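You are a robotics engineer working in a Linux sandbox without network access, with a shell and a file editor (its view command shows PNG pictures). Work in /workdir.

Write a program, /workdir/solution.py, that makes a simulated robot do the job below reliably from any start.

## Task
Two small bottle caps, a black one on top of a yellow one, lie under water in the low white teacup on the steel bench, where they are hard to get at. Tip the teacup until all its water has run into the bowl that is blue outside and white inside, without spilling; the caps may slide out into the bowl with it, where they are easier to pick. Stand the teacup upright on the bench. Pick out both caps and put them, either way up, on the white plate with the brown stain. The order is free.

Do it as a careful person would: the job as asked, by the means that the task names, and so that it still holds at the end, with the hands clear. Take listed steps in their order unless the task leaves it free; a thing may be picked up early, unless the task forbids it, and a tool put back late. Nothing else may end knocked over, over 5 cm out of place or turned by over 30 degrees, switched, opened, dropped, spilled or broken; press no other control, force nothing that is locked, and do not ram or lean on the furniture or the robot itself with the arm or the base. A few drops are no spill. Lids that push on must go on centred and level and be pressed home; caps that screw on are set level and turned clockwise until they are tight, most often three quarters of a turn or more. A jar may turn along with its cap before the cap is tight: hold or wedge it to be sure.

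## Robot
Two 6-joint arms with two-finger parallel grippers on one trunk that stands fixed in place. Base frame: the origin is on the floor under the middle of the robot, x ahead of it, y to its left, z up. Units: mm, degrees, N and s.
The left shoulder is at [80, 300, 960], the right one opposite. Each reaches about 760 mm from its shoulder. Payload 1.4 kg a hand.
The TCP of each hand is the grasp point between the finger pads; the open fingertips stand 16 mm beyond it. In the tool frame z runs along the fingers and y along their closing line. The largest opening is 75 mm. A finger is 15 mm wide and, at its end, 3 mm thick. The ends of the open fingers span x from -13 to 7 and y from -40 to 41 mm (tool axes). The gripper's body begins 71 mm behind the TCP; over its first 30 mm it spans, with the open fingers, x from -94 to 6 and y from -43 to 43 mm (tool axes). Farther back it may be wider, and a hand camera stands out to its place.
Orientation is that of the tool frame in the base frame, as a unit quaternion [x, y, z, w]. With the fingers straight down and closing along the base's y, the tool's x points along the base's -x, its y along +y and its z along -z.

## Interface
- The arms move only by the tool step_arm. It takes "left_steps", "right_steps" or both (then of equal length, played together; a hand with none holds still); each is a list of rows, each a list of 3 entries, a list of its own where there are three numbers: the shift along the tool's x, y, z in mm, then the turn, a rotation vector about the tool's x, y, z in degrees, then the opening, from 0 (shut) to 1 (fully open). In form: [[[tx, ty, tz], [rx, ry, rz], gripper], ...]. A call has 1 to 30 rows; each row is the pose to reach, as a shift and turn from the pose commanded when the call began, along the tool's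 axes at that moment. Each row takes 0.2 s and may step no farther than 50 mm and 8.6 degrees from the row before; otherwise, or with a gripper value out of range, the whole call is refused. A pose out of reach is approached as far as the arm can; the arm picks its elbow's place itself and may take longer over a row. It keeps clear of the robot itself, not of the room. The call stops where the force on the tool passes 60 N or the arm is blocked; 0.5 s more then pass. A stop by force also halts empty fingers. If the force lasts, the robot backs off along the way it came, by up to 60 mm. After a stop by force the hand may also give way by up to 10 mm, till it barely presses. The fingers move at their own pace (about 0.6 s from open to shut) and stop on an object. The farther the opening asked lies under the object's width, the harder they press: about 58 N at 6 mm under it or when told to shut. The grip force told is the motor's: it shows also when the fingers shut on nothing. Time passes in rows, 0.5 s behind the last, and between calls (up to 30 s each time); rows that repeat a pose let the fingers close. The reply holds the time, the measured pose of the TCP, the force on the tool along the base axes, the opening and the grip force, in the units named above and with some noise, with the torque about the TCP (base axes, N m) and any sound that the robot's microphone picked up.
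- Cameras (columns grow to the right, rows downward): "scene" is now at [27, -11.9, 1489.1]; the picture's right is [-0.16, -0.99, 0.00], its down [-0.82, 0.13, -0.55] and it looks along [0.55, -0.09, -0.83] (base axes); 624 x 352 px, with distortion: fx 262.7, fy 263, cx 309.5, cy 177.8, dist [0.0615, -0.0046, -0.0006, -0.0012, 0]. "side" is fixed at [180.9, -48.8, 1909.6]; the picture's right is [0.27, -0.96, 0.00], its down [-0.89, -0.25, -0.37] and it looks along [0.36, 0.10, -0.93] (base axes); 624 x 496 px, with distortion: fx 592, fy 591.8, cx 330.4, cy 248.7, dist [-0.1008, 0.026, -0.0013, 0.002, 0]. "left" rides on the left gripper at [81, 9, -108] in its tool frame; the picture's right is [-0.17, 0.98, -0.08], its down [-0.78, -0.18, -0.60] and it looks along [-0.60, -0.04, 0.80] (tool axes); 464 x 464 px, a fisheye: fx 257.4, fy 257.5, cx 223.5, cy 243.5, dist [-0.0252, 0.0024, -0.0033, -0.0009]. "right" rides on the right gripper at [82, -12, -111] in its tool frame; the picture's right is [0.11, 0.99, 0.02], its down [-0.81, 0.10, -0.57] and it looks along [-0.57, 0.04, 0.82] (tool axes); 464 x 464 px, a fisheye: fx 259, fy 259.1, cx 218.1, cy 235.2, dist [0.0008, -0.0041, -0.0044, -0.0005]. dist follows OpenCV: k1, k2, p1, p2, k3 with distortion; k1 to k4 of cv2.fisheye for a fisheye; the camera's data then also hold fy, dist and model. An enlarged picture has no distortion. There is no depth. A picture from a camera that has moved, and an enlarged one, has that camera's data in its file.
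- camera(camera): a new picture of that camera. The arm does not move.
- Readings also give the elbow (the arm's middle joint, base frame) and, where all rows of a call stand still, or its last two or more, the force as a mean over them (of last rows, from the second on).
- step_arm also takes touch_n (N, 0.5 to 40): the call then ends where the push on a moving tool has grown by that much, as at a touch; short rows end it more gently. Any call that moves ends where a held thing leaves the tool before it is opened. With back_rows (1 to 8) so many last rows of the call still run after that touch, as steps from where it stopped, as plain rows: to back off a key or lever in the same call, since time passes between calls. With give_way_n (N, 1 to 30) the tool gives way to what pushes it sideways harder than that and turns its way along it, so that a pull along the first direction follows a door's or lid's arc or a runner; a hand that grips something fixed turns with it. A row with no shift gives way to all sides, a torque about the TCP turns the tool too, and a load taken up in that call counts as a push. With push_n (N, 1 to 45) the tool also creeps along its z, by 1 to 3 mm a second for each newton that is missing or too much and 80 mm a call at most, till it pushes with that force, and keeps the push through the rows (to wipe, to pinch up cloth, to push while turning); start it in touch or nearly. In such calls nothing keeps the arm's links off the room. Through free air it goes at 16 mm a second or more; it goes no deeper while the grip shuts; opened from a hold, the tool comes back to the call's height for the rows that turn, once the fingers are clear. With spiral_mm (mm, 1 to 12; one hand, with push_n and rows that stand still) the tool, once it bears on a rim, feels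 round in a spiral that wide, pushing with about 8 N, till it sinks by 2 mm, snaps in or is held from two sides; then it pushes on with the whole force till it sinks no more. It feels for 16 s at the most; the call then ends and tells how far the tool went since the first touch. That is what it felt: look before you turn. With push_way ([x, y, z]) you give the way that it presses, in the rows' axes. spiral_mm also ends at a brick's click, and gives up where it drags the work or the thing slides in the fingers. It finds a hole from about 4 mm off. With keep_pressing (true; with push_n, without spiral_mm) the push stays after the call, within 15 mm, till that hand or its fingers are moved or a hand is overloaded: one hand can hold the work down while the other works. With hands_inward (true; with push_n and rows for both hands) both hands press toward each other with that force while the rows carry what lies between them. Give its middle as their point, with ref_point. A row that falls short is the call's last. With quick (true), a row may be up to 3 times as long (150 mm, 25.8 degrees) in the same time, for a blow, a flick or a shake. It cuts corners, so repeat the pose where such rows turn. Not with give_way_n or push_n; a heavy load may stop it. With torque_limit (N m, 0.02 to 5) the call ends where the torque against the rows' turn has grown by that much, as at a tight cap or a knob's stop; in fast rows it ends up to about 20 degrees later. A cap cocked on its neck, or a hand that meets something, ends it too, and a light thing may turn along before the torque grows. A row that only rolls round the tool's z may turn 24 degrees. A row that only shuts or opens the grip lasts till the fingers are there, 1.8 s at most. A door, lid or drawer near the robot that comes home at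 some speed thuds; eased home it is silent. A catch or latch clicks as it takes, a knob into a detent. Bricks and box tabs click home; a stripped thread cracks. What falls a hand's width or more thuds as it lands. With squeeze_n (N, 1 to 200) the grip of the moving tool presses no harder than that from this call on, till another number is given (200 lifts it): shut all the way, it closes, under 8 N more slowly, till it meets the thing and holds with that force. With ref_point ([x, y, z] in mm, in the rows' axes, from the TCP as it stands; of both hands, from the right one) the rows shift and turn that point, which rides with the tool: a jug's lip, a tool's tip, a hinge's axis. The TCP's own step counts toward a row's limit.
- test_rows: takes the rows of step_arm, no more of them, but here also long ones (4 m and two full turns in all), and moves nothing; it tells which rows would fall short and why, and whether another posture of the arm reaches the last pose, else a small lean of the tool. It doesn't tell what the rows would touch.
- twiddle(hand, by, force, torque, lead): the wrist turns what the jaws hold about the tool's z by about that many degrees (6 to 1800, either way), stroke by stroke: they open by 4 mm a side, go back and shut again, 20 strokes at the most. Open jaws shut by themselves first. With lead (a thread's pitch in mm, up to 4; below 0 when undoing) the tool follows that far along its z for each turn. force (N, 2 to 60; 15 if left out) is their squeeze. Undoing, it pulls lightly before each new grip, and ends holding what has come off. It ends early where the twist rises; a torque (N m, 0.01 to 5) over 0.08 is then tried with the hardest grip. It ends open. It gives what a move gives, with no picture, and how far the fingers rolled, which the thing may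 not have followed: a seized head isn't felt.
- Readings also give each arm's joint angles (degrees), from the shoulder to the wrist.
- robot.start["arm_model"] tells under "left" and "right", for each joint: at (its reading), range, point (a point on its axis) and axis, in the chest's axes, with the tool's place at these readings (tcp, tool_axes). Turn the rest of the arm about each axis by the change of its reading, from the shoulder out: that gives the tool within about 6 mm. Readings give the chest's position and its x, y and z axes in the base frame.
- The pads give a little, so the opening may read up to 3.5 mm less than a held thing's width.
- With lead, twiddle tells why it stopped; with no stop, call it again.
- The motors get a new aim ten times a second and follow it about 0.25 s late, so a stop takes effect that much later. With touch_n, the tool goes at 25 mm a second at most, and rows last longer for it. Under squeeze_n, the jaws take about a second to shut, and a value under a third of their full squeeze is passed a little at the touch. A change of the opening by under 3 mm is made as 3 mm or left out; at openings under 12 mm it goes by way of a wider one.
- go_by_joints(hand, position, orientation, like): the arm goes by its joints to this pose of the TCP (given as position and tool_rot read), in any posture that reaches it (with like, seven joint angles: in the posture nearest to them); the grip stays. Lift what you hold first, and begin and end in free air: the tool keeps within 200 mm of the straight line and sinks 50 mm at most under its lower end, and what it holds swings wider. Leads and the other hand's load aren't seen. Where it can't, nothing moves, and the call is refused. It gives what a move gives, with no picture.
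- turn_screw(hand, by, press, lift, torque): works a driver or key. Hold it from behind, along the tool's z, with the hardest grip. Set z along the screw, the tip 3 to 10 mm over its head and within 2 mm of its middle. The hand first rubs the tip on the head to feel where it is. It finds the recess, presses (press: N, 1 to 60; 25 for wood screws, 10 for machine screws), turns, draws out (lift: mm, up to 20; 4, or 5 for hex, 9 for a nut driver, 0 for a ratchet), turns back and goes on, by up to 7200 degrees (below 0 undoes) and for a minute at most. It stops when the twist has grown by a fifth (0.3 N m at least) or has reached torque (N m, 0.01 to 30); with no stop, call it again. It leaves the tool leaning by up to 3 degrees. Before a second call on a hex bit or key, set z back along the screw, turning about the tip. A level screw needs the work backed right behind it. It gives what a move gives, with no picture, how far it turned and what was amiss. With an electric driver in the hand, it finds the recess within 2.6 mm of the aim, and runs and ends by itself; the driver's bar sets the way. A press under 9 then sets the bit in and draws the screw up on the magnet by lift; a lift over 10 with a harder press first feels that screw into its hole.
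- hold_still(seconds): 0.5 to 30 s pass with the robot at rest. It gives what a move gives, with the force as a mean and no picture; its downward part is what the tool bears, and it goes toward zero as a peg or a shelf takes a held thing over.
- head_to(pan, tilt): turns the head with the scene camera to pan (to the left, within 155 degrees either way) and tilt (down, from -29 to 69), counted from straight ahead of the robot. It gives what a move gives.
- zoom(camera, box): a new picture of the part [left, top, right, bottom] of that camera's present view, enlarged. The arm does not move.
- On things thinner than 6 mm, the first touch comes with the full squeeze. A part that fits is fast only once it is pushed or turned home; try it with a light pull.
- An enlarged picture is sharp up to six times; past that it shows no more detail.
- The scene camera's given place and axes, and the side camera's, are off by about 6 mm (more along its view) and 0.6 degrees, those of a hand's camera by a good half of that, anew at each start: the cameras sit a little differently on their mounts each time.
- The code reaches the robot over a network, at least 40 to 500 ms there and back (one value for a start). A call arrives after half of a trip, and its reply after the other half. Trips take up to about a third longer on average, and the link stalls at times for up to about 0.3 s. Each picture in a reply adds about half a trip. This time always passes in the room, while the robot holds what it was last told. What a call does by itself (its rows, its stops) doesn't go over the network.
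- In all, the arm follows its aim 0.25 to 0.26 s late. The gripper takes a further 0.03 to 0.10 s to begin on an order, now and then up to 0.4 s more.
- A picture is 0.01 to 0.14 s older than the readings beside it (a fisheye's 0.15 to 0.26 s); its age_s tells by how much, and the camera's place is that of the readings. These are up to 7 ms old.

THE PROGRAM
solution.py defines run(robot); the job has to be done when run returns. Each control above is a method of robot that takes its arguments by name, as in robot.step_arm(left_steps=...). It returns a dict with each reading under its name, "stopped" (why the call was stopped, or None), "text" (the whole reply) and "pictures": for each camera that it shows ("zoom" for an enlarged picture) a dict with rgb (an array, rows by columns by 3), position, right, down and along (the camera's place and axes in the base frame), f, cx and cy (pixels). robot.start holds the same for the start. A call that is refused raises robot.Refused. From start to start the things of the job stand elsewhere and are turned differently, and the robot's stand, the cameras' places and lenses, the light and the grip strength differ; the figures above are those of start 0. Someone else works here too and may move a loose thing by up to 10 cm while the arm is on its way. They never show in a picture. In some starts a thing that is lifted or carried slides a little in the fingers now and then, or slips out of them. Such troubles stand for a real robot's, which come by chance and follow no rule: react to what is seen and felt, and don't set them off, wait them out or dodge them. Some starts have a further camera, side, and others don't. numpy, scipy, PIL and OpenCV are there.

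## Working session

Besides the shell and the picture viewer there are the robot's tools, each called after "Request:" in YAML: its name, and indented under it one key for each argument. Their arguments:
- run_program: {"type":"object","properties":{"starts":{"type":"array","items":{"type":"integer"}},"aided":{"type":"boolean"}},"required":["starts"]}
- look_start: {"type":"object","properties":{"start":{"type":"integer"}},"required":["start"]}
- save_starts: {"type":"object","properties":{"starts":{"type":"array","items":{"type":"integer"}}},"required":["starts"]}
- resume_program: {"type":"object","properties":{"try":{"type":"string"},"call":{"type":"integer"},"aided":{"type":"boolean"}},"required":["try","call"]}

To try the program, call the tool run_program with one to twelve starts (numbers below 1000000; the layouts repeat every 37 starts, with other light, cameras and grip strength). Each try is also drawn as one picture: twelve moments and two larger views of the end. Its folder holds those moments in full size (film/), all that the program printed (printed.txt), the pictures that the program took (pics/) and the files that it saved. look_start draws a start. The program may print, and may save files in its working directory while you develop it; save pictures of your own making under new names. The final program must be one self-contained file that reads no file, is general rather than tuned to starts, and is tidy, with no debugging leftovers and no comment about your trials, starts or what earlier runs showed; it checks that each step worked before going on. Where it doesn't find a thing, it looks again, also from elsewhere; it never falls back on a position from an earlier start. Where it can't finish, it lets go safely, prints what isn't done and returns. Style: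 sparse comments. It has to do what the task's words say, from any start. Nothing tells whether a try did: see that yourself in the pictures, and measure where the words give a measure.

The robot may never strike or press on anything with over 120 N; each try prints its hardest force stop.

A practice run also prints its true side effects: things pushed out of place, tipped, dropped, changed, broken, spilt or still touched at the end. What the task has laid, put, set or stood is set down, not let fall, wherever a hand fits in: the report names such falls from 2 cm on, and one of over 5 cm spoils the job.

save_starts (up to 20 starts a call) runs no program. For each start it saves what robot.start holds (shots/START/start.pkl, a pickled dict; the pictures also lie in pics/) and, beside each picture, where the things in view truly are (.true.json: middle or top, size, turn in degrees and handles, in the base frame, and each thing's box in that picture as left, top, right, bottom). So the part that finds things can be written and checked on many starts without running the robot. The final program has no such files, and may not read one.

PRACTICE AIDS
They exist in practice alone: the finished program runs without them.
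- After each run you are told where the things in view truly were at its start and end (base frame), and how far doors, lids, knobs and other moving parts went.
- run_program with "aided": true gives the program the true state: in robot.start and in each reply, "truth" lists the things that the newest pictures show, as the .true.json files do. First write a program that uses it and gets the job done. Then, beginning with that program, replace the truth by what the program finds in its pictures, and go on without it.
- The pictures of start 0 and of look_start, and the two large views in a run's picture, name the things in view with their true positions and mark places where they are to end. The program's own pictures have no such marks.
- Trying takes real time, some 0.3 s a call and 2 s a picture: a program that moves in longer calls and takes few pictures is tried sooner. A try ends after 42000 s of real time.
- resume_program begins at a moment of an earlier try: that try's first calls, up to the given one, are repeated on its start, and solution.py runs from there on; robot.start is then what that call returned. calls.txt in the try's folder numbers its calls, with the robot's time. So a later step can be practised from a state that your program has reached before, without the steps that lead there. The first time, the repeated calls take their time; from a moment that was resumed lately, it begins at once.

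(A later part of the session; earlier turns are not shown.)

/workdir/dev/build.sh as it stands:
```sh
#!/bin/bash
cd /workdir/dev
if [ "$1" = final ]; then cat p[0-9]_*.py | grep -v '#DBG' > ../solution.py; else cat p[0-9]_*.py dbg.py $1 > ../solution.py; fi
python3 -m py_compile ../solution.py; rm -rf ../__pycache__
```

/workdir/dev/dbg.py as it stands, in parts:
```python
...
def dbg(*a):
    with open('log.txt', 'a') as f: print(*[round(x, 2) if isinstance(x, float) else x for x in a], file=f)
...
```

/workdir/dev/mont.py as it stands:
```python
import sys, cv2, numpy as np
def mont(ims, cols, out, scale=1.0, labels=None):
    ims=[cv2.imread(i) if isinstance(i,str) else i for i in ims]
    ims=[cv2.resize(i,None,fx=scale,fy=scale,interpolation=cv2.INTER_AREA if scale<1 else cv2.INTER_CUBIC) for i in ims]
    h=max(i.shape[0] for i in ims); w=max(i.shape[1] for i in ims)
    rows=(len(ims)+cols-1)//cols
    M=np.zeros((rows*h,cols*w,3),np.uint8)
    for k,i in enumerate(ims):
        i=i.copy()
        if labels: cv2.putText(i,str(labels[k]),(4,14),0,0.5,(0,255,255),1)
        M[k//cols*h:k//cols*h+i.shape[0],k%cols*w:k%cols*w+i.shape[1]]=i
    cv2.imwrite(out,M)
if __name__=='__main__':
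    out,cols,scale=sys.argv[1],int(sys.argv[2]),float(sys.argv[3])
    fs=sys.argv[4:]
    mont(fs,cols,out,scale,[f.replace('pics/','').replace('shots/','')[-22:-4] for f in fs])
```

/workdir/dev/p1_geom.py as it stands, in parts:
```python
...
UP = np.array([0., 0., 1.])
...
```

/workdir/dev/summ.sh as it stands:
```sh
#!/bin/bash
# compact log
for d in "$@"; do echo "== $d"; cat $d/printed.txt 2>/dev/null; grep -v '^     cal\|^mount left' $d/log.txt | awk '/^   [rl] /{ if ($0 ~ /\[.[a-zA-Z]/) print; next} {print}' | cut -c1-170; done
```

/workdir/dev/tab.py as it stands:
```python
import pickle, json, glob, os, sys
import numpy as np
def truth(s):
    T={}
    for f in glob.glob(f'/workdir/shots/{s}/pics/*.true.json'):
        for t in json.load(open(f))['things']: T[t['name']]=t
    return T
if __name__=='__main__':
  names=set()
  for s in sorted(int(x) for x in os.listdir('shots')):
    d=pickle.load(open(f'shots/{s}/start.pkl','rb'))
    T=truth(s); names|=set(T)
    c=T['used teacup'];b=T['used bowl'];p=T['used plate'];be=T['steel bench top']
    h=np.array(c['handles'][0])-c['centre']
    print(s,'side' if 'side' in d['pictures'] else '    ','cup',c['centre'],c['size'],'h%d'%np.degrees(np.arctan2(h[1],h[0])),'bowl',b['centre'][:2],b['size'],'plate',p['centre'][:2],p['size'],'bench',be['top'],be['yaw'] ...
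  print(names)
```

Request:
run_program:
  starts: [112,113,114,116,117,118,119,120]
  aided: true

```text
start 112: the program ran to its end; ended at 153 s after 89 calls; force stops 0; side effects: none; picture: runs/016_start112/film.png
truly, at the start (base frame, mm): used teacup middle [561.0, -95.0, 879.0], turned -89.0 degrees; used bowl middle [584.0, -340.0, 882.0], turned 82.0 degrees; steel bench top top [765.0, 340.0, 848.0], turned -89.0 degrees; drink bottle cap middle [561.0, -83.0, 874.0], turned -89.0 degrees; used plate middle [590.0, 155.0, 858.0], turned -146.0 degrees; steel bench drawer middle [596.0, 337.0, 706.0], slid to 0.0 (shut 0.0, open 605.0); used paper cup middle [702.0, 447.0, 877.0], turned -55.0 degrees; used fork middle [499.0, 696.0, 859.0], turned -89.0 degrees; used teaspoon middle [546.0, 737.0, 855.0], turned -81.0 degrees
truly, at the end (base frame, mm): used teacup middle [560.0, -97.0, 879.0], turned -92.0 degrees; used bowl middle [584.0, -340.0, 882.0], turned 82.0 degrees; steel bench top top [765.0, 340.0, 848.0], turned -89.0 degrees; drink bottle cap middle [598.0, -353.0, 863.0], turned 117.0 degrees; used plate middle [590.0, 155.0, 858.0], turned -146.0 degrees; lid middle [587.0, -324.0, 862.0], turned 137.0 degrees; used fork middle [499.0, 696.0, 859.0], turned -89.0 degrees; used teaspoon middle [546.0, 737.0, 855.0], turned -81.0 degrees; dish brush middle [446.0, 895.0, 867.0], turned -89.0 degrees
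truly, parts that move: steel bench drawer slides from 0 (shut) to 605 (open) mm: 0 at the start, 0 to 0 on the way, 0 at the end
Not finished (the hand does not get to the teacup): the teacup is not emptied, the black cap is not on the plate, the yellow cap is not on the plate.

start 113: the program ran to its end; ended at 160 s after 87 calls; force stops 0; side effects: none; picture: runs/016_start113/film.png
truly, at the start (base frame, mm): used teacup middle [470.0, -63.0, 886.0], turned -95.0 degrees; used bowl middle [491.0, -280.0, 889.0], turned 41.0 degrees; steel bench top top [721.0, 347.0, 855.0], turned -95.0 degrees; drink bottle cap middle [471.0, -52.0, 881.0], turned -95.0 degrees; used plate middle [439.0, 149.0, 865.0], turned -146.0 degrees; steel bench drawer middle [552.0, 363.0, 713.0], slid to 0.0 (shut 0.0, open 605.0); used paper cup middle [632.0, 392.0, 884.0], turned -40.0 degrees; used fork middle [495.0, 730.0, 866.0], turned -95.0 degrees
truly, at the end (base frame, mm): used teacup middle [475.0, -62.0, 886.0], turned -89.0 degrees; used bowl middle [490.0, -280.0, 889.0], turned 41.0 degrees; steel bench top top [721.0, 347.0, 855.0], turned -95.0 degrees; drink bottle cap middle [452.0, 116.0, 867.0], turned -175.0 degrees; used plate middle [440.0, 147.0, 865.0], turned -145.0 degrees; lid middle [408.0, 154.0, 868.0], turned 165.0 degrees; used fork middle [495.0, 730.0, 866.0], turned -95.0 degrees; used paper cup middle [632.0, 392.0, 884.0], turned -40.0 degrees
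truly, parts that move: steel bench drawer slides from 0 (shut) to 605 (open) mm: 0 at the start, 0 to 0 on the way, 0 at the end

start 114: the program ran to its end; ended at 62 s after 52 calls; force stops 0; side effects: none; picture: runs/016_start114/film.png
truly, at the start (base frame, mm): used teacup middle [560.0, -111.0, 876.0], turned -84.0 degrees; used bowl middle [568.0, -384.0, 879.0], turned 28.0 degrees; steel bench top top [722.0, 341.0, 845.0], turned -84.0 degrees; drink bottle cap middle [558.0, -100.0, 871.0], turned -84.0 degrees; used plate middle [610.0, 191.0, 855.0], turned -9.0 degrees; steel bench drawer middle [554.0, 323.0, 704.0], slid to 0.0 (shut 0.0, open 605.0); used paper cup middle [624.0, 425.0, 874.0], turned -89.0 degrees; used fork middle [424.0, 670.0, 856.0], turned -84.0 degrees; used teaspoon middle [518.0, 690.0, 852.0], turned -107.0 degrees; bread crumb middle [569.0, 688.0, 849.0], turned -48.0 degrees
truly, at the end (base frame, mm): used teacup middle [566.0, -82.0, 876.0], turned -82.0 degrees; used bowl middle [568.0, -384.0, 879.0], turned 28.0 degrees; steel bench top top [722.0, 341.0, 845.0], turned -84.0 degrees; drink bottle cap middle [568.0, -90.0, 876.0], turned -123.0 degrees; used plate middle [610.0, 191.0, 855.0], turned -9.0 degrees; used fork middle [424.0, 670.0, 856.0], turned -84.0 degrees; used teaspoon middle [518.0, 690.0, 852.0], turned -107.0 degrees; dish brush middle [352.0, 864.0, 865.0], turned -84.0 degrees; bread crumb middle [569.0, 688.0, 849.0], turned -48.0 degrees; used paper cup middle [624.0, 425.0, 874.0], turned -89.0 degrees
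truly, parts that move: steel bench drawer slides from 0 (shut) to 605 (open) mm: 0 at the start, 0 to 0 on the way, 0 at the end
Not finished (the teacup is not to be seen): the teacup is not emptied, the black cap is not on the plate, the yellow cap is not on the plate.

start 116: the program ran to its end; ended at 178 s after 120 calls; force stops 0; side effects: none; picture: runs/016_start116/film.png
truly, at the start (base frame, mm): used teacup middle [467.0, -50.0, 877.0], turned -94.0 degrees; used bowl middle [382.0, -286.0, 880.0], turned -63.0 degrees; steel bench top top [708.0, 366.0, 846.0], turned -94.0 degrees; drink bottle cap middle [468.0, -38.0, 872.0], turned -94.0 degrees; used plate middle [489.0, 180.0, 856.0], turned 73.0 degrees; steel bench drawer middle [538.0, 378.0, 705.0], slid to 0.0 (shut 0.0, open 605.0); used paper cup middle [635.0, 483.0, 875.0], turned -108.0 degrees; dish rack middle [842.0, -214.0, 912.0], turned -94.0 degrees; used fork middle [472.0, 744.0, 857.0], turned -94.0 degrees
truly, at the end (base frame, mm): used teacup middle [465.0, -51.0, 877.0], turned -98.0 degrees; used bowl middle [382.0, -286.0, 880.0], turned -63.0 degrees; steel bench top top [708.0, 366.0, 846.0], turned -94.0 degrees; drink bottle cap middle [397.0, -302.0, 868.0], turned 79.0 degrees; used plate middle [489.0, 180.0, 856.0], turned 73.0 degrees; lid middle [366.0, -280.0, 861.0], turned -133.0 degrees; used fork middle [472.0, 744.0, 857.0], turned -94.0 degrees; used paper cup middle [635.0, 483.0, 875.0], turned -108.0 degrees
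truly, parts that move: steel bench drawer slides from 0 (shut) to 605 (open) mm: 0 at the start, 0 to 0 on the way, 0 at the end
Not finished (the hand does not get to the teacup): the teacup is not emptied, the black cap is not on the plate, the yellow cap is not on the plate.

start 117: the program ran to its end; ended at 208 s after 107 calls; force stops 0; side effects: none; picture: runs/016_start117/film.png
truly, at the start (base frame, mm): used teacup middle [574.0, -70.0, 877.0], turned -85.0 degrees; used bowl middle [705.0, -223.0, 880.0], turned -159.0 degrees; steel bench top top [744.0, 380.0, 846.0], turned -85.0 degrees; drink bottle cap middle [573.0, -58.0, 872.0], turned -85.0 degrees; used plate middle [569.0, 107.0, 856.0], turned 0.0 degrees; steel bench drawer middle [575.0, 364.0, 704.0], slid to 0.0 (shut 0.0, open 605.0); used paper cup middle [706.0, 366.0, 875.0], turned -119.0 degrees; used fork middle [451.0, 714.0, 857.0], turned -85.0 degrees; used teaspoon middle [520.0, 720.0, 853.0], turned -85.0 degrees
truly, at the end (base frame, mm): used teacup middle [574.0, -71.0, 877.0], turned -89.0 degrees; used bowl middle [705.0, -222.0, 880.0], turned -159.0 degrees; drink bottle cap middle [587.0, 90.0, 858.0], turned -21.0 degrees; used plate middle [569.0, 108.0, 856.0], turned 0.0 degrees; lid middle [544.0, 118.0, 859.0], turned -95.0 degrees; used fork middle [451.0, 714.0, 857.0], turned -85.0 degrees; used teaspoon middle [520.0, 720.0, 853.0], turned -85.0 degrees
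truly, parts that move: steel bench drawer slides from 0 (shut) to 605 (open) mm: 0 at the start, 0 to 0 on the way, 0 at the end; dryer start button slides from 0 (shut) to 4 (open) mm: -0 at the start, -0 to -0 on the way, -0 at the end

start 118: the program ran to its end; ended at 164 s after 87 calls; force stops 0; side effects: none; picture: runs/016_start118/film.png
truly, at the start (base frame, mm): used teacup middle [536.0, -114.0, 890.0], turned -86.0 degrees; used bowl middle [623.0, -291.0, 893.0], turned 130.0 degrees; steel bench top top [719.0, 330.0, 859.0], turned -86.0 degrees; drink bottle cap middle [535.0, -102.0, 885.0], turned -86.0 degrees; used plate middle [464.0, 143.0, 869.0], turned 152.0 degrees; steel bench drawer middle [550.0, 319.0, 718.0], slid to 0.0 (shut 0.0, open 605.0); used paper cup middle [627.0, 346.0, 889.0], turned -51.0 degrees; used fork middle [435.0, 673.0, 870.0], turned -86.0 degrees; water bottle middle [683.0, 592.0, 966.0], turned -20.0 degrees; used teaspoon middle [529.0, 723.0, 867.0], turned -84.0 degrees; bread crumb middle [623.0, 685.0, 863.0], turned -20.0 degrees; cleaning pail handle middle [478.0, 275.0, 448.0], turned to 93.0 degrees (shut 93.0, open -93.0)
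truly, at the end (base frame, mm): used teacup middle [534.0, -116.0, 890.0], turned -90.0 degrees; used bowl middle [623.0, -291.0, 893.0], turned 130.0 degrees; steel bench top top [719.0, 330.0, 859.0], turned -86.0 degrees; drink bottle cap middle [494.0, 133.0, 872.0], turned -66.0 degrees; used plate middle [464.0, 143.0, 869.0], turned 152.0 degrees; lid middle [435.0, 150.0, 872.0], turned -131.0 degrees; used fork middle [435.0, 673.0, 870.0], turned -86.0 degrees; dish brush middle [372.0, 869.0, 879.0], turned -86.0 degrees; used teaspoon middle [529.0, 723.0, 867.0], turned -84.0 degrees
truly, parts that move: steel bench drawer slides from 0 (shut) to 605 (open) mm: 0 at the start, 0 to 0 on the way, 0 at the end; cleaning pail handle turns from 93 (shut) to -93 (open) degrees: 93 at the start, 93 to 93 on the way, 93 at the end

start 119: the program ran to its end; ended at 168 s after 91 calls; force stops 0; side effects: none; picture: runs/016_start119/film.png
truly, at the start (base frame, mm): used teacup middle [466.0, -107.0, 873.0], turned -96.0 degrees; used bowl middle [481.0, -373.0, 876.0], turned 56.0 degrees; steel bench top top [718.0, 303.0, 842.0], turned -96.0 degrees; drink bottle cap middle [467.0, -95.0, 868.0], turned -96.0 degrees; used plate middle [499.0, 187.0, 852.0], turned -149.0 degrees; steel bench drawer middle [549.0, 319.0, 700.0], slid to 0.0 (shut 0.0, open 605.0); used paper cup middle [686.0, 394.0, 871.0], turned -93.0 degrees; used fork middle [493.0, 686.0, 852.0], turned -96.0 degrees; used teaspoon middle [591.0, 653.0, 849.0], turned -54.0 degrees
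truly, at the end (base frame, mm): used teacup middle [462.0, -106.0, 873.0], turned -100.0 degrees; used bowl middle [481.0, -373.0, 876.0], turned 56.0 degrees; steel bench top top [718.0, 303.0, 842.0], turned -96.0 degrees; drink bottle cap middle [511.0, 160.0, 854.0], turned -138.0 degrees; used plate middle [499.0, 187.0, 852.0], turned -149.0 degrees; lid middle [459.0, 184.0, 854.0], turned 96.0 degrees; used fork middle [493.0, 686.0, 852.0], turned -96.0 degrees; used teaspoon middle [591.0, 653.0, 849.0], turned -54.0 degrees; dish brush middle [462.0, 890.0, 861.0], turned -96.0 degrees
truly, parts that move: steel bench drawer slides from 0 (shut) to 605 (open) mm: 0 at the start, 0 to 0 on the way, 0 at the end; dryer start button slides from 0 (shut) to 4 (open) mm: -0 at the start, -0 to -0 on the way, -0 at the end

start 120: the program ran to its end; ended at 179 s after 88 calls; force stops 0; side effects: none; picture: runs/016_start120/film.png
truly, at the start (base frame, mm): used teacup middle [537.0, -177.0, 883.0], turned -89.0 degrees; used bowl middle [640.0, -346.0, 886.0], turned 160.0 degrees; steel bench top top [741.0, 259.0, 852.0], turned -89.0 degrees; drink bottle cap middle [537.0, -165.0, 878.0], turned -89.0 degrees; used plate middle [567.0, 128.0, 862.0], turned 16.0 degrees; steel bench drawer middle [572.0, 256.0, 710.0], slid to 0.0 (shut 0.0, open 605.0); used paper cup middle [691.0, 245.0, 881.0], turned -124.0 degrees; used fork middle [475.0, 615.0, 863.0], turned -89.0 degrees; used teaspoon middle [545.0, 616.0, 859.0], turned -89.0 degrees; bread crumb middle [613.0, 663.0, 855.0], turned -41.0 degrees; bread crumb middle [653.0, 640.0, 854.0], turned -54.0 degrees; bread crumb middle [706.0, 622.0, 855.0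], turned 69.0 degrees
truly, at the end (base frame, mm): used teacup middle [532.0, -178.0, 883.0], turned -98.0 degrees; used bowl middle [639.0, -347.0, 886.0], turned 159.0 degrees; steel bench top top [741.0, 259.0, 852.0], turned -89.0 degrees; drink bottle cap middle [577.0, 101.0, 864.0], turned 70.0 degrees; used plate middle [573.0, 132.0, 862.0], turned 15.0 degrees; lid middle [532.0, 138.0, 864.0], turned -89.0 degrees; used fork middle [475.0, 615.0, 863.0], turned -89.0 degrees; used teaspoon middle [545.0, 616.0, 859.0], turned -89.0 degrees; dish brush middle [422.0, 814.0, 871.0], turned -89.0 degrees; bread crumb middle [613.0, 663.0, 855.0], turned -41.0 degrees
truly, parts that move: steel bench drawer slides from 0 (shut) to 605 (open) mm: 0 at the start, 0 to 0 on the way, 0 at the end; dryer start button slides from 0 (shut) to 4 (open) mm: -0 at the start, -0 to -0 on the way, -0 at the end; pump bottle of dish soap pump slides from 0 (shut) to 13 (open) mm: -0 at the start, -0 to -0 on the way, -0 at the end
```

```bash
cd /workdir; dev/summ.sh runs/016_start112 runs/016_start116 | grep -v spot | head -70; cut -c1-190 runs/016_start114/log.txt | head -50
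```

```text
== runs/016_start112
Not finished (the hand does not get to the teacup): the teacup is not emptied, the black cap is not on the plate, the yellow cap is not on the plate.
mount right 0.91 [ 2.8  0.7 -0.4]
4 sight bowl 1.0 [ 592.5 -346.4  926. ] d [13.9  0.5  5.8] tilt [-2.5  1.4]
5 sight teacup 0.77 [556.2 -79.7 910.9] d [-1.5 11.9 -3.3] tilt [-2.5 -2.5]
water 0.14
6 sight teacup 0.96 [556.4 -91.7 913.2] d [-0.8 -2.   0.2] tilt [-0.3  0.1]
plan [27.9  1.  52. ] -25.07 [-96. -96.] 120.0
7 sight bowl 0.97 [ 574.9 -350.6  921.4] d [-4.3 -3.9  1.3] tilt [-0.6  2.1]
8 sight teacup 0.85 [558.2 -89.7 911.6] d [ 1.1  1.9 -2. ] tilt [  6.9 -12.2]
9 sight teacup 0.87 [558.1 -89.8 911.5] d [ 1.   1.8 -2.1] tilt [  6.8 -12.4]
10 sight teacup 0.13 [ 481.7 -124.2  926.1] d [-75.4 -32.7  12.5] tilt [ 2.6 -1.9]
14 sight teacup 0.84 [556.8 -88.5 898.8] d [ -0.3   4.3 -15.4] tilt [ 6.7 12.1]
15 sight teacup 0.86 [558.4 -90.8 912.7] d [ 1.3  2.  -1.5] tilt [  4.  -15.4]
16 sight teacup 0.14 [ 482.9 -125.   927.1] d [-74.3 -32.2  12.9] tilt [3.6 0.4]
20 sight teacup 0.87 [557.5 -92.2 912.7] d [ 0.4  0.7 -1.5] tilt [  0.9 -19.5]
21 sight teacup 0.93 [557.3 -90.6 911.7] d [ 0.2  2.2 -2.5] tilt [  0.5 -14.1]
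22 sight teacup 0.14 [ 481.8 -125.2  926.6] d [-75.3 -32.4  12.4] tilt [ 4.5 -6.1]
26 sight teacup 0.85 [557.9 -91.1 911.8] d [ 0.8  1.7 -2.4] tilt [  2.2 -15.5]
27 sight teacup 0.9 [557.4 -90.4 912.1] d [ 0.3  2.4 -2.1] tilt [  0.9 -13.8]
28 sight teacup 0.12 [ 482.4 -125.5  927.1] d [-74.7 -32.7  12.9] tilt [ 4.2 -2.4]
== runs/016_start116
Not finished (the hand does not get to the teacup): the teacup is not emptied, the black cap is not on the plate, the yellow cap is not on the plate.
mount right 0.9 [ 2.5 -1.1 -1.2]
4 sight bowl 1.0 [ 388.5 -286.9  914. ] d [ 7.8 -3.  -6.7] tilt [5.6 0.7]
5 sight teacup 0.66 [464.2 -32.6 921.7] d [-2.1  3.2  7. ] tilt [ 0.9 -2.7]
6 sight teacup 0.61 [464.4 -32.1 922.1] d [-2.   3.7  7.5] tilt [ 1.5 -1.1]
7 sight teacup 0.64 [464.3 -32.4 921.7] d [-2.1  3.4  7.1] tilt [ 1.1 -2.5]
11 sight teacup 0.63 [464.3 -32.  921.2] d [-2.   3.8  6.5] tilt [ 1.2 -1.8]
12 sight teacup 0.65 [471.4 -24.3 890.4] d [  5.   11.5 -24.2] tilt [0.6 6.8]
13 sight teacup 0.64 [464.2 -32.  921.7] d [-2.2  3.8  7. ] tilt [ 1.6 -1.5]
17 sight teacup 0.62 [466.3 -28.9 914.2] d [-0.1  7.  -0.4] tilt [-6.  -0.7]
18 sight teacup 0.61 [464.1 -32.8 921.2] d [-2.3  3.1  6.6] tilt [ 1.4 -2.3]
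19 sight teacup 0.67 [464.2 -32.5 921.5] d [-2.2  3.4  6.9] tilt [ 1.8 -1.4]
23 sight teacup 0.77 [463.9 -32.7 920.9] d [-2.5  3.1  6.3] tilt [ 0.3 -3.1]
water 0.06
24 sight teacup 0.94 [464.5 -31.  919.2] d [-1.7  4.2  3. ] tilt [-2.4  0.7]
plan [38.1  1.  52. ] -14.89 [-108. -108.] 120.0
25 sight bowl 0.97 [ 380.5 -289.7  924.3] d [-0.2 -5.8  3.7] tilt [-1.4  2.8]
26 sight teacup 0.65 [466.8 -38.4 915.5] d [ 1.4 -4.2 -0.2] tilt [ 3.  -0.7]
27 sight teacup 0.65 [466.7 -38.3 915.7] d [ 1.4 -4.   0. ] tilt [ 3.1 -0.3]
28 sight teacup 0.14 [387.1   4.6 928.9] d [-78.3  38.8  13.2] tilt [-0.7  3.2]
32 sight teacup 0.65 [465.7 -37.1 915.3] d [0.8 0.2 0.7] tilt [ 2.6 -1.2]
33 sight teacup 0.69 [465.7 -37.1 911.7] d [ 0.8  0.1 -2.9] tilt [-3.4 -3.4]
34 sight teacup 0.21 [388.8  -1.1 933.8] d [-76.   36.1  19.1] tilt [0.1 4.1]
38 sight teacup 0.65 [465.8 -36.9 911.4] d [ 0.9  0.4 -3.3] tilt [-3.8 -4.1]
39 sight teacup 0.68 [465.6 -36.9 911.9] d [ 0.7  0.4 -2.7] tilt [-3.  -3.3]
40 sight teacup 0.22 [388.2  -1.8 933.8] d [-76.7  35.5  19.2] tilt [0.2 0.2]
44 sight teacup 0.66 [465.7 -37.1 912.2] d [ 0.8  0.2 -2.5] tilt [-3.4 -3.4]
45 sight teacup 0.67 [465.5 -36.9 912.3] d [ 0.6  0.4 -2.4] tilt [-3.2 -3.1]
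46 sight teacup 0.24 [388.8  -1.  933.4] d [-76.1  36.3  18.8] tilt [0.6 3.5]
mount right 0.87 [-3.2 -0.5  5.1]
mount left 0.92 [ 0.3  0.4 -4.1]
   r 4.2 [ 232 -521 1040] e [ 1.2 -1.1  0.1] r0.8 F [ 2 -1  1] q [91 74 89  0] g 75.0 0.1 
   l 8.2 [ 232  521 1040] e [-1.4  1.2 -0.3] r0.6 F [0 0 0] q [91 74 90  0] g 75.0 0.1 
1 spot plate 1.0 [606.7 192.1 868.2] d  tilt [0. 0.]
2 spot bowl 0.94 [ 570.4 -381.4  911. ] d  tilt [0. 0.]
3 spot teacup 0.96 [556.8 -96.3 908.5] d  tilt [0. 0.]
   r 16.4 [ 575 -374 1052] e [-1.2 -1.1 -0.1] r0.5 F [-5  0 -3] q [36 68 90  0] g 75.0 0.0 
4 sight bowl 0.98 [ 563.7 -376.8  910.9] d [-2.   1.3 -5.2] tilt [ 3.5 -1.3]
     cal [ 0.1 -0.6 -0.4 -1.1  0.5 -0.4 -5.6  1.5 -3.2] res [ 1.  -0.3  0.6] [ 1.6 -0.4]
   r 21.7 [500 -32 978] e [-2.4 -2.1 -7.3] r1.3 F [-6 -5 -2] q [ 43  72  94 -61] g 75.0 0.1 
5 sight teacup 0.79 [558.9 -97.  897.5] d [  3.6  -1.  -12.6] tilt [-1.  -4.8]
     cal [ 1.1 -0.5 -0.4 -0.5  2.1 -0.1 -4.2  0.8  2. ] res [ 1.7 -1.2 -5.1] [-1.3 -3.2]
water 0.15
   r 26.2 [537 -62 962] e [0.9 1.  0.2] r0.6 F [6 3 1] q [92 12 92 -5] g 32.5 0.0 
6 sight teacup 0.97 [ 560.2 -100.9  909.3] d [ 3.1 -3.7  4.2] tilt [0.9 0.2]
     cal [ 1.5 -0.5 -0.3 -1.   2.7  0.4 -6.8  0.9  1.6] res [ 2.5 -2.8 -0.4] [0.5 0. ]
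   r 30.1 [537 -64 931] e [-1.2 -0.1 -4. ] r0.6 F [-1  2  2] q [97  5 92 -5] g 32.5 0.1 
   r 32.6 [537 -64 897] e [ 0.3  0.2 -0.3] r0.3 F [0 1 1] q [100   0  91  -5] g 32.5 0.2 
   r 34.5 [539 -64 897] e [0. 0. 0.] r0.0 F [-2 -1  1] q [101  -1  92  -5] g 6.6 54.2 
   r 37.1 [539 -64 917] e [1.1 2.5 0.5] r0.8 F [ 0  0 -6] q [98  2 91 -5] g 6.6 53.4 
plan [27.2  1.  52. ] -25.8 [-102. -102.] 120.0
   r 39.0 [ 607 -301  988] e [-59.3 242.5  -5.4] r76.8 F [ 0  0 -2] q [91  9 91 -5] g 0.0 37.1 ['stopped in row 5 (right hand): the held thing left the tool; the commanded pose is now the me
   r 40.9 [548 -57 982] e [0. 0. 0.] r0.0 F [0 0 0] q [91  9 91 -5] g 26.0 0.1 
   r 43.6 [ 548  -57 1047] e [ 0.9 -0.1  6.1] r1.3 F [-1  0 -2] q [78 22 91 -5] g 26.0 0.0 
   r 49.3 [ 232 -521 1040] e [-1.   3.1 -0.2] r0.6 F [ 2  1 -1] q [90 76 87  0] g 26.0 0.0 
7 spot plate 1.0 [606.8 192.2 868. ] d [ 0.1  0.  -0.2] tilt [0. 0.]
8 spot bowl 0.96 [ 569.9 -381.   911.7] d [ 3.2 -2.6 -5.1] tilt [0. 0.]
9 spot teacup 0.29 [564.8 -76.8 887.6] d [  7.1  22.  -22.2] tilt [0. 0.]
10 spot teacup 0.28 [ 783.3 -359.6  913.9] d [ 225.5 -260.8    4.1] tilt [0. 0.]
11 spot teacup 0.37 [838.5 -64.8 903.6] d [280.8  34.   -6.2] tilt [0. 0.]
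12 spot teacup 0.34 [574.7 -78.1 883.2] d [ 16.9  20.7 -26.6] tilt [0. 0.]
13 spot teacup 0.23 [ 850.8 -362.8  863.7] d [ 293.  -264.   -46.1] tilt [0. 0.]
14 spot teacup 0.27 [874.5 -76.  878.2] d [316.8  22.8 -31.6] tilt [0. 0.]
15 spot teacup 0.26 [569.8 -76.6 881.7] d [ 12.   22.2 -28.1] tilt [0. 0.]
16 spot teacup 0.28 [ 806.5 -370.5  896.1] d [ 248.8 -271.7  -13.7] tilt [0. 0.]
17 spot teacup 0.42 [787.6 -86.1 945.6] d [229.8  12.7  35.8] tilt [0. 0.]
18 spot teacup 0.32 [563.3 -77.1 893.9] d [  5.5  21.7 -15.9] tilt [0. 0.]
19 spot teacup 0.38 [ 780.4 -358.4  918.7] d [ 222.7 -259.6    8.9] tilt [0. 0.]
20 spot teacup 0.3 [649.  459.3 862.8] d [ 91.3 558.1 -47. ] tilt [0. 0.]
```

```bash
cd /workdir/runs; ls 016_start114 016_start114/film | head -80 | tr '\n' ' '; grep -n "stopped" 016_start114/log.txt; cat 016_start114/calls.txt | sed -n 18,30p | cut -c1-200; python3 ../dev/mont.py /tmp/m.png 4 0.7 016_start112/d005*.jpg 016_start112/d008*.jpg 016_start116/d005*.jpg 016_start116/d026*.jpg 016_start114/d003*.jpg 016_start114/d009*.jpg 016_start114/d012*.jpg 016_start114/d005*.jpg
```

```text
016_start114: calls.txt d001_spot_plate.jpg d001_spot_plate.pkl d002_spot_bowl.jpg d002_spot_bowl.pkl d003_spot_teacup.jpg d003_spot_teacup.pkl d004_sight_bowl.jpg d004_sight_bowl.pkl d005_sight_teacup.jpg d005_sight_teacup.pkl d006_sight_teacup.jpg d006_sight_teacup.pkl d007_spot_plate.jpg d007_spot_plate.pkl d008_spot_bowl.jpg d008_spot_bowl.pkl d009_spot_teacup.jpg d009_spot_teacup.pkl d010_spot_teacup.jpg d010_spot_teacup.pkl d011_spot_teacup.jpg d011_spot_teacup.pkl d012_spot_teacup.jpg d012_spot_teacup.pkl d013_spot_teacup.jpg d013_spot_teacup.pkl d014_spot_teacup.jpg d014_spot_teacup.pkl d015_spot_teacup.jpg d015_spot_teacup.pkl d016_spot_teacup.jpg d016_spot_teacup.pkl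 d017_spot_teacup.jpg d017_spot_teacup.pkl d018_spot_teacup.jpg d018_spot_teacup.pkl d019_spot_teacup.jpg d019_spot_teacup.pkl d020_spot_teacup.jpg d020_spot_teacup.pkl film film.png joints.txt log.txt pics printed.txt solution.py  016_start114/film: 00_0s.png 01_8s.png 02_10s.png 03_22s.png 04_27s.png 05_33s.png 06_39s.png 07_49s.png 08_51s.png 09_58s.png 10_61s.png 11_62s.png 23:   r 39.0 [ 607 -301  988] e [-59.3 242.5  -5.4] r76.8 F [ 0  0 -2] q [91  9 91 -5] g 0.0 37.1 ['stopped in row 5 (right hand): the held thing left the tool; the commanded pose is now the measured one']
18 27.9 s zoom
19 30.1 s step_arm
20 32.6 s step_arm
21 34.5 s step_arm
22 37.1 s step_arm
23 39.0 s step_arm
24 40.9 s step_arm
25 43.6 s step_arm
26 49.3 s step_arm
27 50.4 s head_to
28 50.6 s camera
29 50.9 s zoom
30 51.3 s zoom
```

View /tmp/m.png

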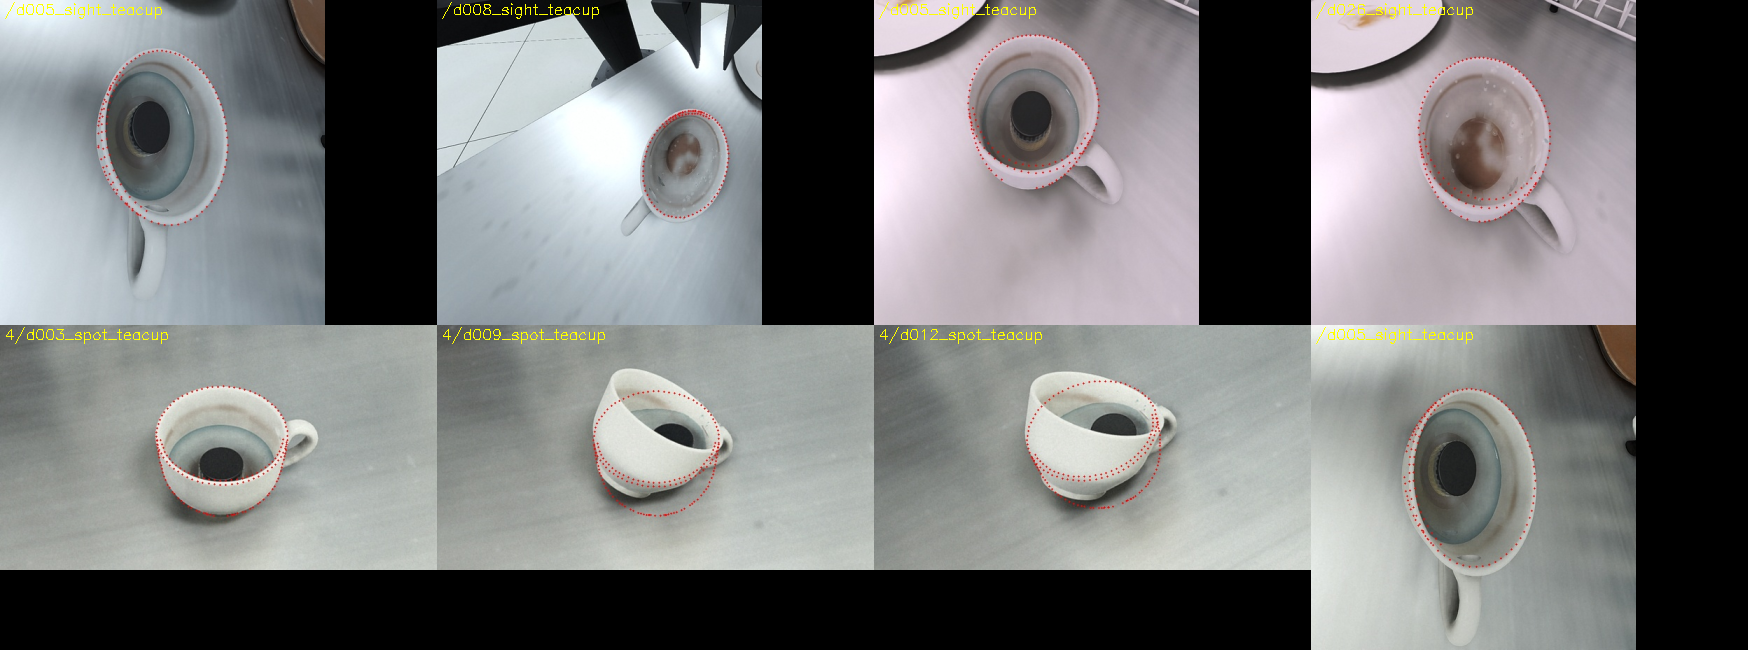

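View /workdir/runs/016_start114/film.png

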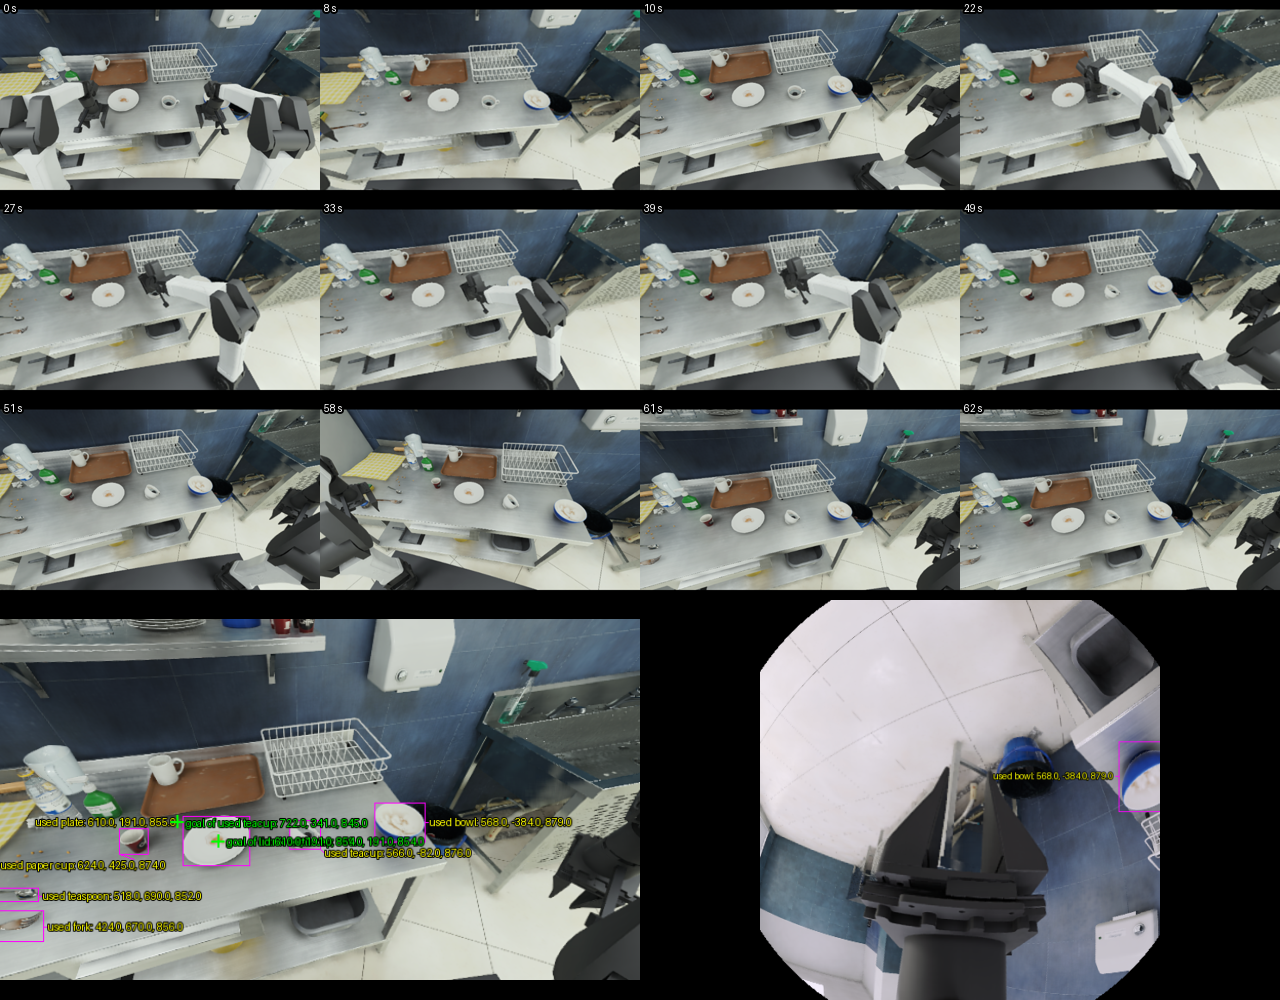

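```bash
cd /workdir/dev; cat > exp.py <<'E'

def run(robot):
    r = robot.start
    R = Rotation.from_quat(r['right_tool_rot']).as_matrix()
    up = R.T @ UP
    dbg(list(r['pictures']))
    for k in range(12):
        r = robot.step_arm(right_steps=[[(up * 7).tolist(), [0, 0, 0], 0]])
        c = robot.camera(camera='right')
        T = {t['name']: t for t in c.get('truth', [])}.get('used teacup', {})
        dbg(k, r['time_s'], r['right_position'], r['right_finger_gap'], r['right_grip_force'], r['stopped'], T.get('centre'), T.get('tilt'), [l for l in r['text'].split('\n') if 'sound' in l or 'thud' in l])
        if r['right_finger_gap'] < 1: break
E
./build.sh exp.py
```

```text
(no output)
```

Request:
resume_program:
  try: "016_start114"
  call: 22
  aided: true

```text
start 114: the program ran to its end; ended at 51 s after 24 calls; force stops 0; side effects: used teacup is still touched; picture: runs/017_start114/film.png
truly, at the start (base frame, mm): used teacup middle [560.0, -111.0, 876.0], turned -84.0 degrees; used bowl middle [568.0, -384.0, 879.0], turned 28.0 degrees; steel bench top top [722.0, 341.0, 845.0], turned -84.0 degrees; drink bottle cap middle [558.0, -100.0, 871.0], turned -84.0 degrees; used plate middle [610.0, 191.0, 855.0], turned -9.0 degrees; steel bench drawer middle [554.0, 323.0, 704.0], slid to 0.0 (shut 0.0, open 605.0); used paper cup middle [624.0, 425.0, 874.0], turned -89.0 degrees; used fork middle [424.0, 670.0, 856.0], turned -84.0 degrees; used teaspoon middle [518.0, 690.0, 852.0], turned -107.0 degrees; bread crumb middle [569.0, 688.0, 849.0], turned -48.0 degrees
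truly, at the end (base frame, mm): used teacup middle [566.0, -109.0, 963.0], turned -80.0 degrees; used bowl middle [568.0, -384.0, 879.0], turned 28.0 degrees; steel bench top top [722.0, 341.0, 845.0], turned -84.0 degrees; drink bottle cap middle [550.0, -97.0, 958.0], turned -9.0 degrees; used plate middle [610.0, 191.0, 855.0], turned -9.0 degrees; used fork middle [424.0, 670.0, 856.0], turned -84.0 degrees; used teaspoon middle [518.0, 690.0, 852.0], turned -107.0 degrees; dish brush middle [352.0, 864.0, 865.0], turned -84.0 degrees; bread crumb middle [569.0, 688.0, 849.0], turned -48.0 degrees; used paper cup middle [624.0, 425.0, 874.0], turned -89.0 degrees
truly, parts that move: steel bench drawer slides from 0 (shut) to 605 (open) mm: 0 at the start, 0 to 0 on the way, 0 at the end
```

```bash
cd /workdir/runs; cat 017*/log.txt
```

```text
[]
0 38.0 [547.4, -68.8, 918.6] 11.6 0.0 None [570.0, -108.0, 892.0] 4 []
1 39.2 [545.2, -71.0, 920.8] 3.2 53.9 None [568.0, -108.0, 892.0] 5 []
2 40.3 [543.6, -70.8, 927.9] 3.2 53.8 None [567.0, -108.0, 900.0] 4 []
3 41.5 [543.9, -71.7, 934.3] 3.2 53.8 None [567.0, -109.0, 905.0] 4 []
4 42.6 [543.5, -71.4, 941.2] 3.2 54.0 None [567.0, -109.0, 913.0] 5 []
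5 43.7 [542.7, -71.1, 947.4] 3.2 53.6 None [566.0, -109.0, 919.0] 4 []
6 44.9 [543.7, -71.4, 955.9] 3.2 54.0 None [567.0, -109.0, 927.0] 5 []
7 46.1 [543.0, -71.5, 962.8] 3.2 54.9 None [566.0, -109.0, 934.0] 5 []
8 47.2 [543.7, -72.1, 969.4] 3.2 54.1 None [566.0, -109.0, 941.0] 5 []
9 48.4 [543.7, -71.9, 976.5] 3.2 54.2 None [567.0, -108.0, 948.0] 5 []
10 49.6 [544.5, -71.7, 983.1] 3.2 54.1 None [567.0, -108.0, 956.0] 5 []
11 50.8 [542.4, -72.3, 990.3] 3.2 53.5 None [566.0, -109.0, 962.0] 5 []
```

```bash
cd /workdir/runs; for s in 113 120; do grep -A5 "^[0-9]* sight plate" 016_start$s/log.txt | grep -v cal | cut -c1-150; done; grep -h "^pick\|TRUE\|moved" 016_start1{13,17,18,19,20}/log.txt | cut -c1-120; cat ../dev/lib.py; sed -n 1,40p ../dev/t15.py
```

```text
15 sight plate 0.88 [429.1 154.  884.7] d [-8.1  2.   2.5] tilt [0.2 0.6]
lay [ 7.8 15.  27.  25.  15.   7.3  0. ]
   r 107.8 [399 155 903] e [ 0.8 -0.7  0.6] r0.2 F [3 2 1] q [28 63 89 15] g 30.8 9.5 
   r 109.6 [399 155 889] e [-1.7 -0.3  0.2] r0.4 F [6 6 1] q [35 58 89 15] g 30.8 10.0 
TRUE dri [  39. -441.   22.] 180; lid [-31.   4.  20.] 173; pad [-32.1   5.2  15.3]
--
22 sight plate 0.86 [435.5 151.4 883.9] d [-4.1  1.7  1.7] tilt [0.4 0.4]
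lay [  8.1  15.  -27.   25.  -15.    7.9   0. ]
   r 142.9 [445 118 902] e [ 0.7 -0.2 -4. ] r0.4 F [3 2 0] q [ 29  61  88 -17] g 30.0 14.9 
   r 144.7 [445 118 888] e [-0.3 -1.2  0.3] r0.3 F [10 10  2] q [ 35  57  88 -17] g 30.0 14.7 
TRUE dri [ 10. -30.  19.] 171; lid [-32.   7.  13.] 180; pad [ 10.7 -30.   15.4]
15 sight plate 1.0 [571.1 122.6 886.5] d [3.9 3.1 5. ] tilt [ 0.4 -0.7]
lay [11.7 30.  27.  37.  30.  12.9  0. ]
   r 115.2 [523 120 903] e [-0.6 -1.2 -5.9] r0.7 F [6 6 1] q [28 47 91 29] g 30.7 9.0 
   r 116.9 [523 120 889] e [0.7 1.2 8. ] r0.8 F [4 5 1] q [33 42 91 30] g 30.7 10.0 
   r 118.8 [523 120 889] e [3.6 2.6 6.8] r1.5 F [-11 -10  -1] q [34 41 91 29] g 30.7 9.7 
--
22 sight plate 1.0 [574.4 126.7 886.6] d [1.4 3.1 5.1] tilt [ 0.6 -0.6]
lay [  6.2  15.  -27.   43.  -15.    3.5   0. ]
   r 158.6 [574  91 902] e [0.7 1.6 1.3] r0.5 F [-10  -7  -1] q [ 30  38  90 -16] g 30.0 10.3 
   r 160.7 [574  91 888] e [ 0.6 -0.   2.9] r0.3 F [1 1 0] q [ 34  34  90 -16] g 30.0 10.7 
TRUE dri [  3. -31.  13.] 4; lid [-41.   6.  12.] 180; pad [  6.3 -30.4  17.6]
pick yellow 12.3 [40.  20.   0.  50.   5.   0.   8.1]
moved [-0.1  9.5  0. ] shift [2.5 1.  0.2]
TRUE dri [-10. -17.  14.] 180; lid [-10. -10.  26.] 180; pad [-8.  -9.1 22.4]
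TRUE dri [  39. -441.   22.] 180; lid [-31.   4.  20.] 173; pad [-32.1   5.2  15.3]
pick black 6.37 [50.  20.   0.  50.   0.   0.6 99. ]
moved [-0.8  3.6  0. ] shift [-0.1  2.3 -0. ]
TRUE dri [-13. -12.  22.] 180; lid [-82. 433.  13.] 180; pad [-12.5 -11.9  19.6]
TRUE dri [ 10. -30.  19.] 171; lid [-32.   7.  13.] 180; pad [ 10.7 -30.   15.4]
pick yellow 125.18 [10.  40.   0.  39.   0.  13.9 83.5]
TRUE dri [-5. 25. 21.] 168; pad [-11.8  -4.8  30.3]
pick yellow 134.4 [10.  40.   0.  39.   0.  14.5 83.5]
TRUE dri [ 0. 24. 20.] 166; pad [-7.2 -7.3 26.6]
TRUE dri [ 140. -304.   22.] 180; lid [-26.  11.  13.] 1; pad [-26.1  13.8  21.4]
pick black 140.58 [ 0.  45.   7.  39.   0.  14.5 99. ]
moved [ 4.4 -0.   0. ] shift [-0.7  2.4  5.5]
TRUE dri [ 4. 25. 22.] 180; lid [-162.  340.   13.] 0; pad [ 5.2 26.9 28.5]
TRUE dri [ 18. -19.  15.] 168; lid [-25.  10.  13.] 0; pad [ 19.  -19.1  19.5]
pick yellow 1.2 [-10.   30.    0.   50.    0.    0.    8.4]
moved [-1.4 -2.4  0. ] shift [0.5 2.2 0.7]
TRUE dri [ 16. -21.  23.] 179; pad [-5.8 -4.  17.2]
TRUE dri [ 169. -448.   22.] 180; lid [-29.   7.  14.] 179; pad [-29.8   8.   14.6]
pick black 7.35 [-40.   35.    0.   50.    0.    1.5  99. ]
moved [ 0.2 -5.2  0. ] shift [-0.3  1.7 -0.1]
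TRUE dri [ 10. -14.  22.] 180; lid [-188.  441.   13.] 180; pad [  9.4 -17.2  21.2]
TRUE dri [ 30. -10.  17.] 177; lid [-29.   7.  13.] 180; pad [31.8 -8.1 17. ]
pick yellow 6.41 [70.  25.   0.  50.   0.   0.2 16.8]
moved [2.2 1.1 0. ] shift [-0.6  2.8 -0.9]
TRUE dri [19. 14. 18.] 9; pad [-0.8 -9.3 18.7]
TRUE dri [  -8. -554.   15.] 1; lid [-41.  -3.  17.] 166; pad [-39.   -6.3  18.2]
pick black 3.78 [40.  30.   0.  50.   0.   0.2 99. ]
moved [ 0.9 -1.6  0. ] shift [ 0.1  2.4 -1.5]
TRUE dri [10.  6. 15.] 1; lid [-22. 557.  12.] 180; pad [ 8.6  6.7 18.5]
TRUE dri [ 12. -27.  18.] 12; lid [-40.  -3.  12.] 180; pad [  9.7 -28.5  17.9]
pick yellow 33.28 [-30.   25.    7.   50.    0.    4.5   3.3]
moved [-0.1 -1.   0. ] shift [0.1 2.1 2.2]
TRUE dri [ -3. -19.  14.] 0; pad [-8.6 10.6 23.9]
TRUE dri [  66. -497.   14.] 0; lid [-42.   5.  16.] 167; pad [-36.6   4.3  22.7]
pick black 32.95 [-40.   40.   -7.   39.    0.    3.7  99. ]
moved [-0.2  4.6  0. ] shift [-0.1 -3.1  3. ]
TRUE dri [ -1. -19.  14.] 0; lid [-108.  484.   12.] 180; pad [ -1.6 -19.5  23.3]
TRUE dri [  3. -31.  13.] 4; lid [-41.   6.  12.] 180; pad [  6.3 -30.4  17.6]
import pickle,glob,sys,time
exec(''.join(l for f in sorted(glob.glob('/workdir/dev/p[0-9]_*.py')) for l in open(f) if '#DBG' not in l))
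from mont import mont
from tab import truth
np.set_printoptions(suppress=True, linewidth=200, precision=1)
def mk(d):
    v=View.__new__(View); v.__dict__=dict(d); v.soft=cv2.GaussianBlur(v.rgb.astype(np.float32),(0,0),0.9); return v
from lib import *
for f in sorted(glob.glob('../runs/014*/d*after_cup.pkl')+glob.glob('../runs/014*/d*before_teacup.pkl')):
    D=pickle.load(open(f,'rb')); V=teacup(); V.top=D['top']; print(f[12:-4],round(float(water_tint(mk(D['view']),V)),2),end=' | ')
print()
class FR:
    def __init__(s,n): s.start=pickle.load(open(f'/workdir/shots/{n}/start.pkl','rb'))
def mkjob(s):
    j=Job(FR(s)); T=truth(s); j.bench=T['steel bench top']['top'][2]
    c=T['used teacup']; j.handle=c['yaw']
    j.cup.top=np.array(c['centre'])+UP*31-heading(c['yaw'])*12; j.bowl.top=np.array(T['used bowl']['centre'])+UP*34; j.plate.top=np.array(T['used plate']['centre'])+UP*10
    return j
if __name__=='__main__':
  for s in (6,4,9,28,0,21,34,3,29):
    j=mkjob(s); out=[]
    for a in range(0,180,30):
        az=j.arm.azimuth(j.bowl.top)
        c=[Cap(col,j.bowl.top-UP*50+heading(az+a)*16*k,1,0,j.bowl) for col,k in zip(COLOURS,(1,-1))]
        out.append('%d/%d/%d'%(min(j.plan_pick(c[0],c[1])[0],999),min(j.plan_pick(c[1],c[0])[0],999),min(999,max(j.plan_pick(x,None)[0] for x in c))))
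    t=time.time(); o,R=j.plan_lay(8.5,tool(0,28)[2],[]); o2,R2=j.plan_lay(8.5,tool(0,28)[2],[o+R@PAD])
    print(s,out,o+R@PAD,round(angle(R[:,2],-UP)),o2+R2@PAD,round(angle(R2[:,2],-UP)))
```

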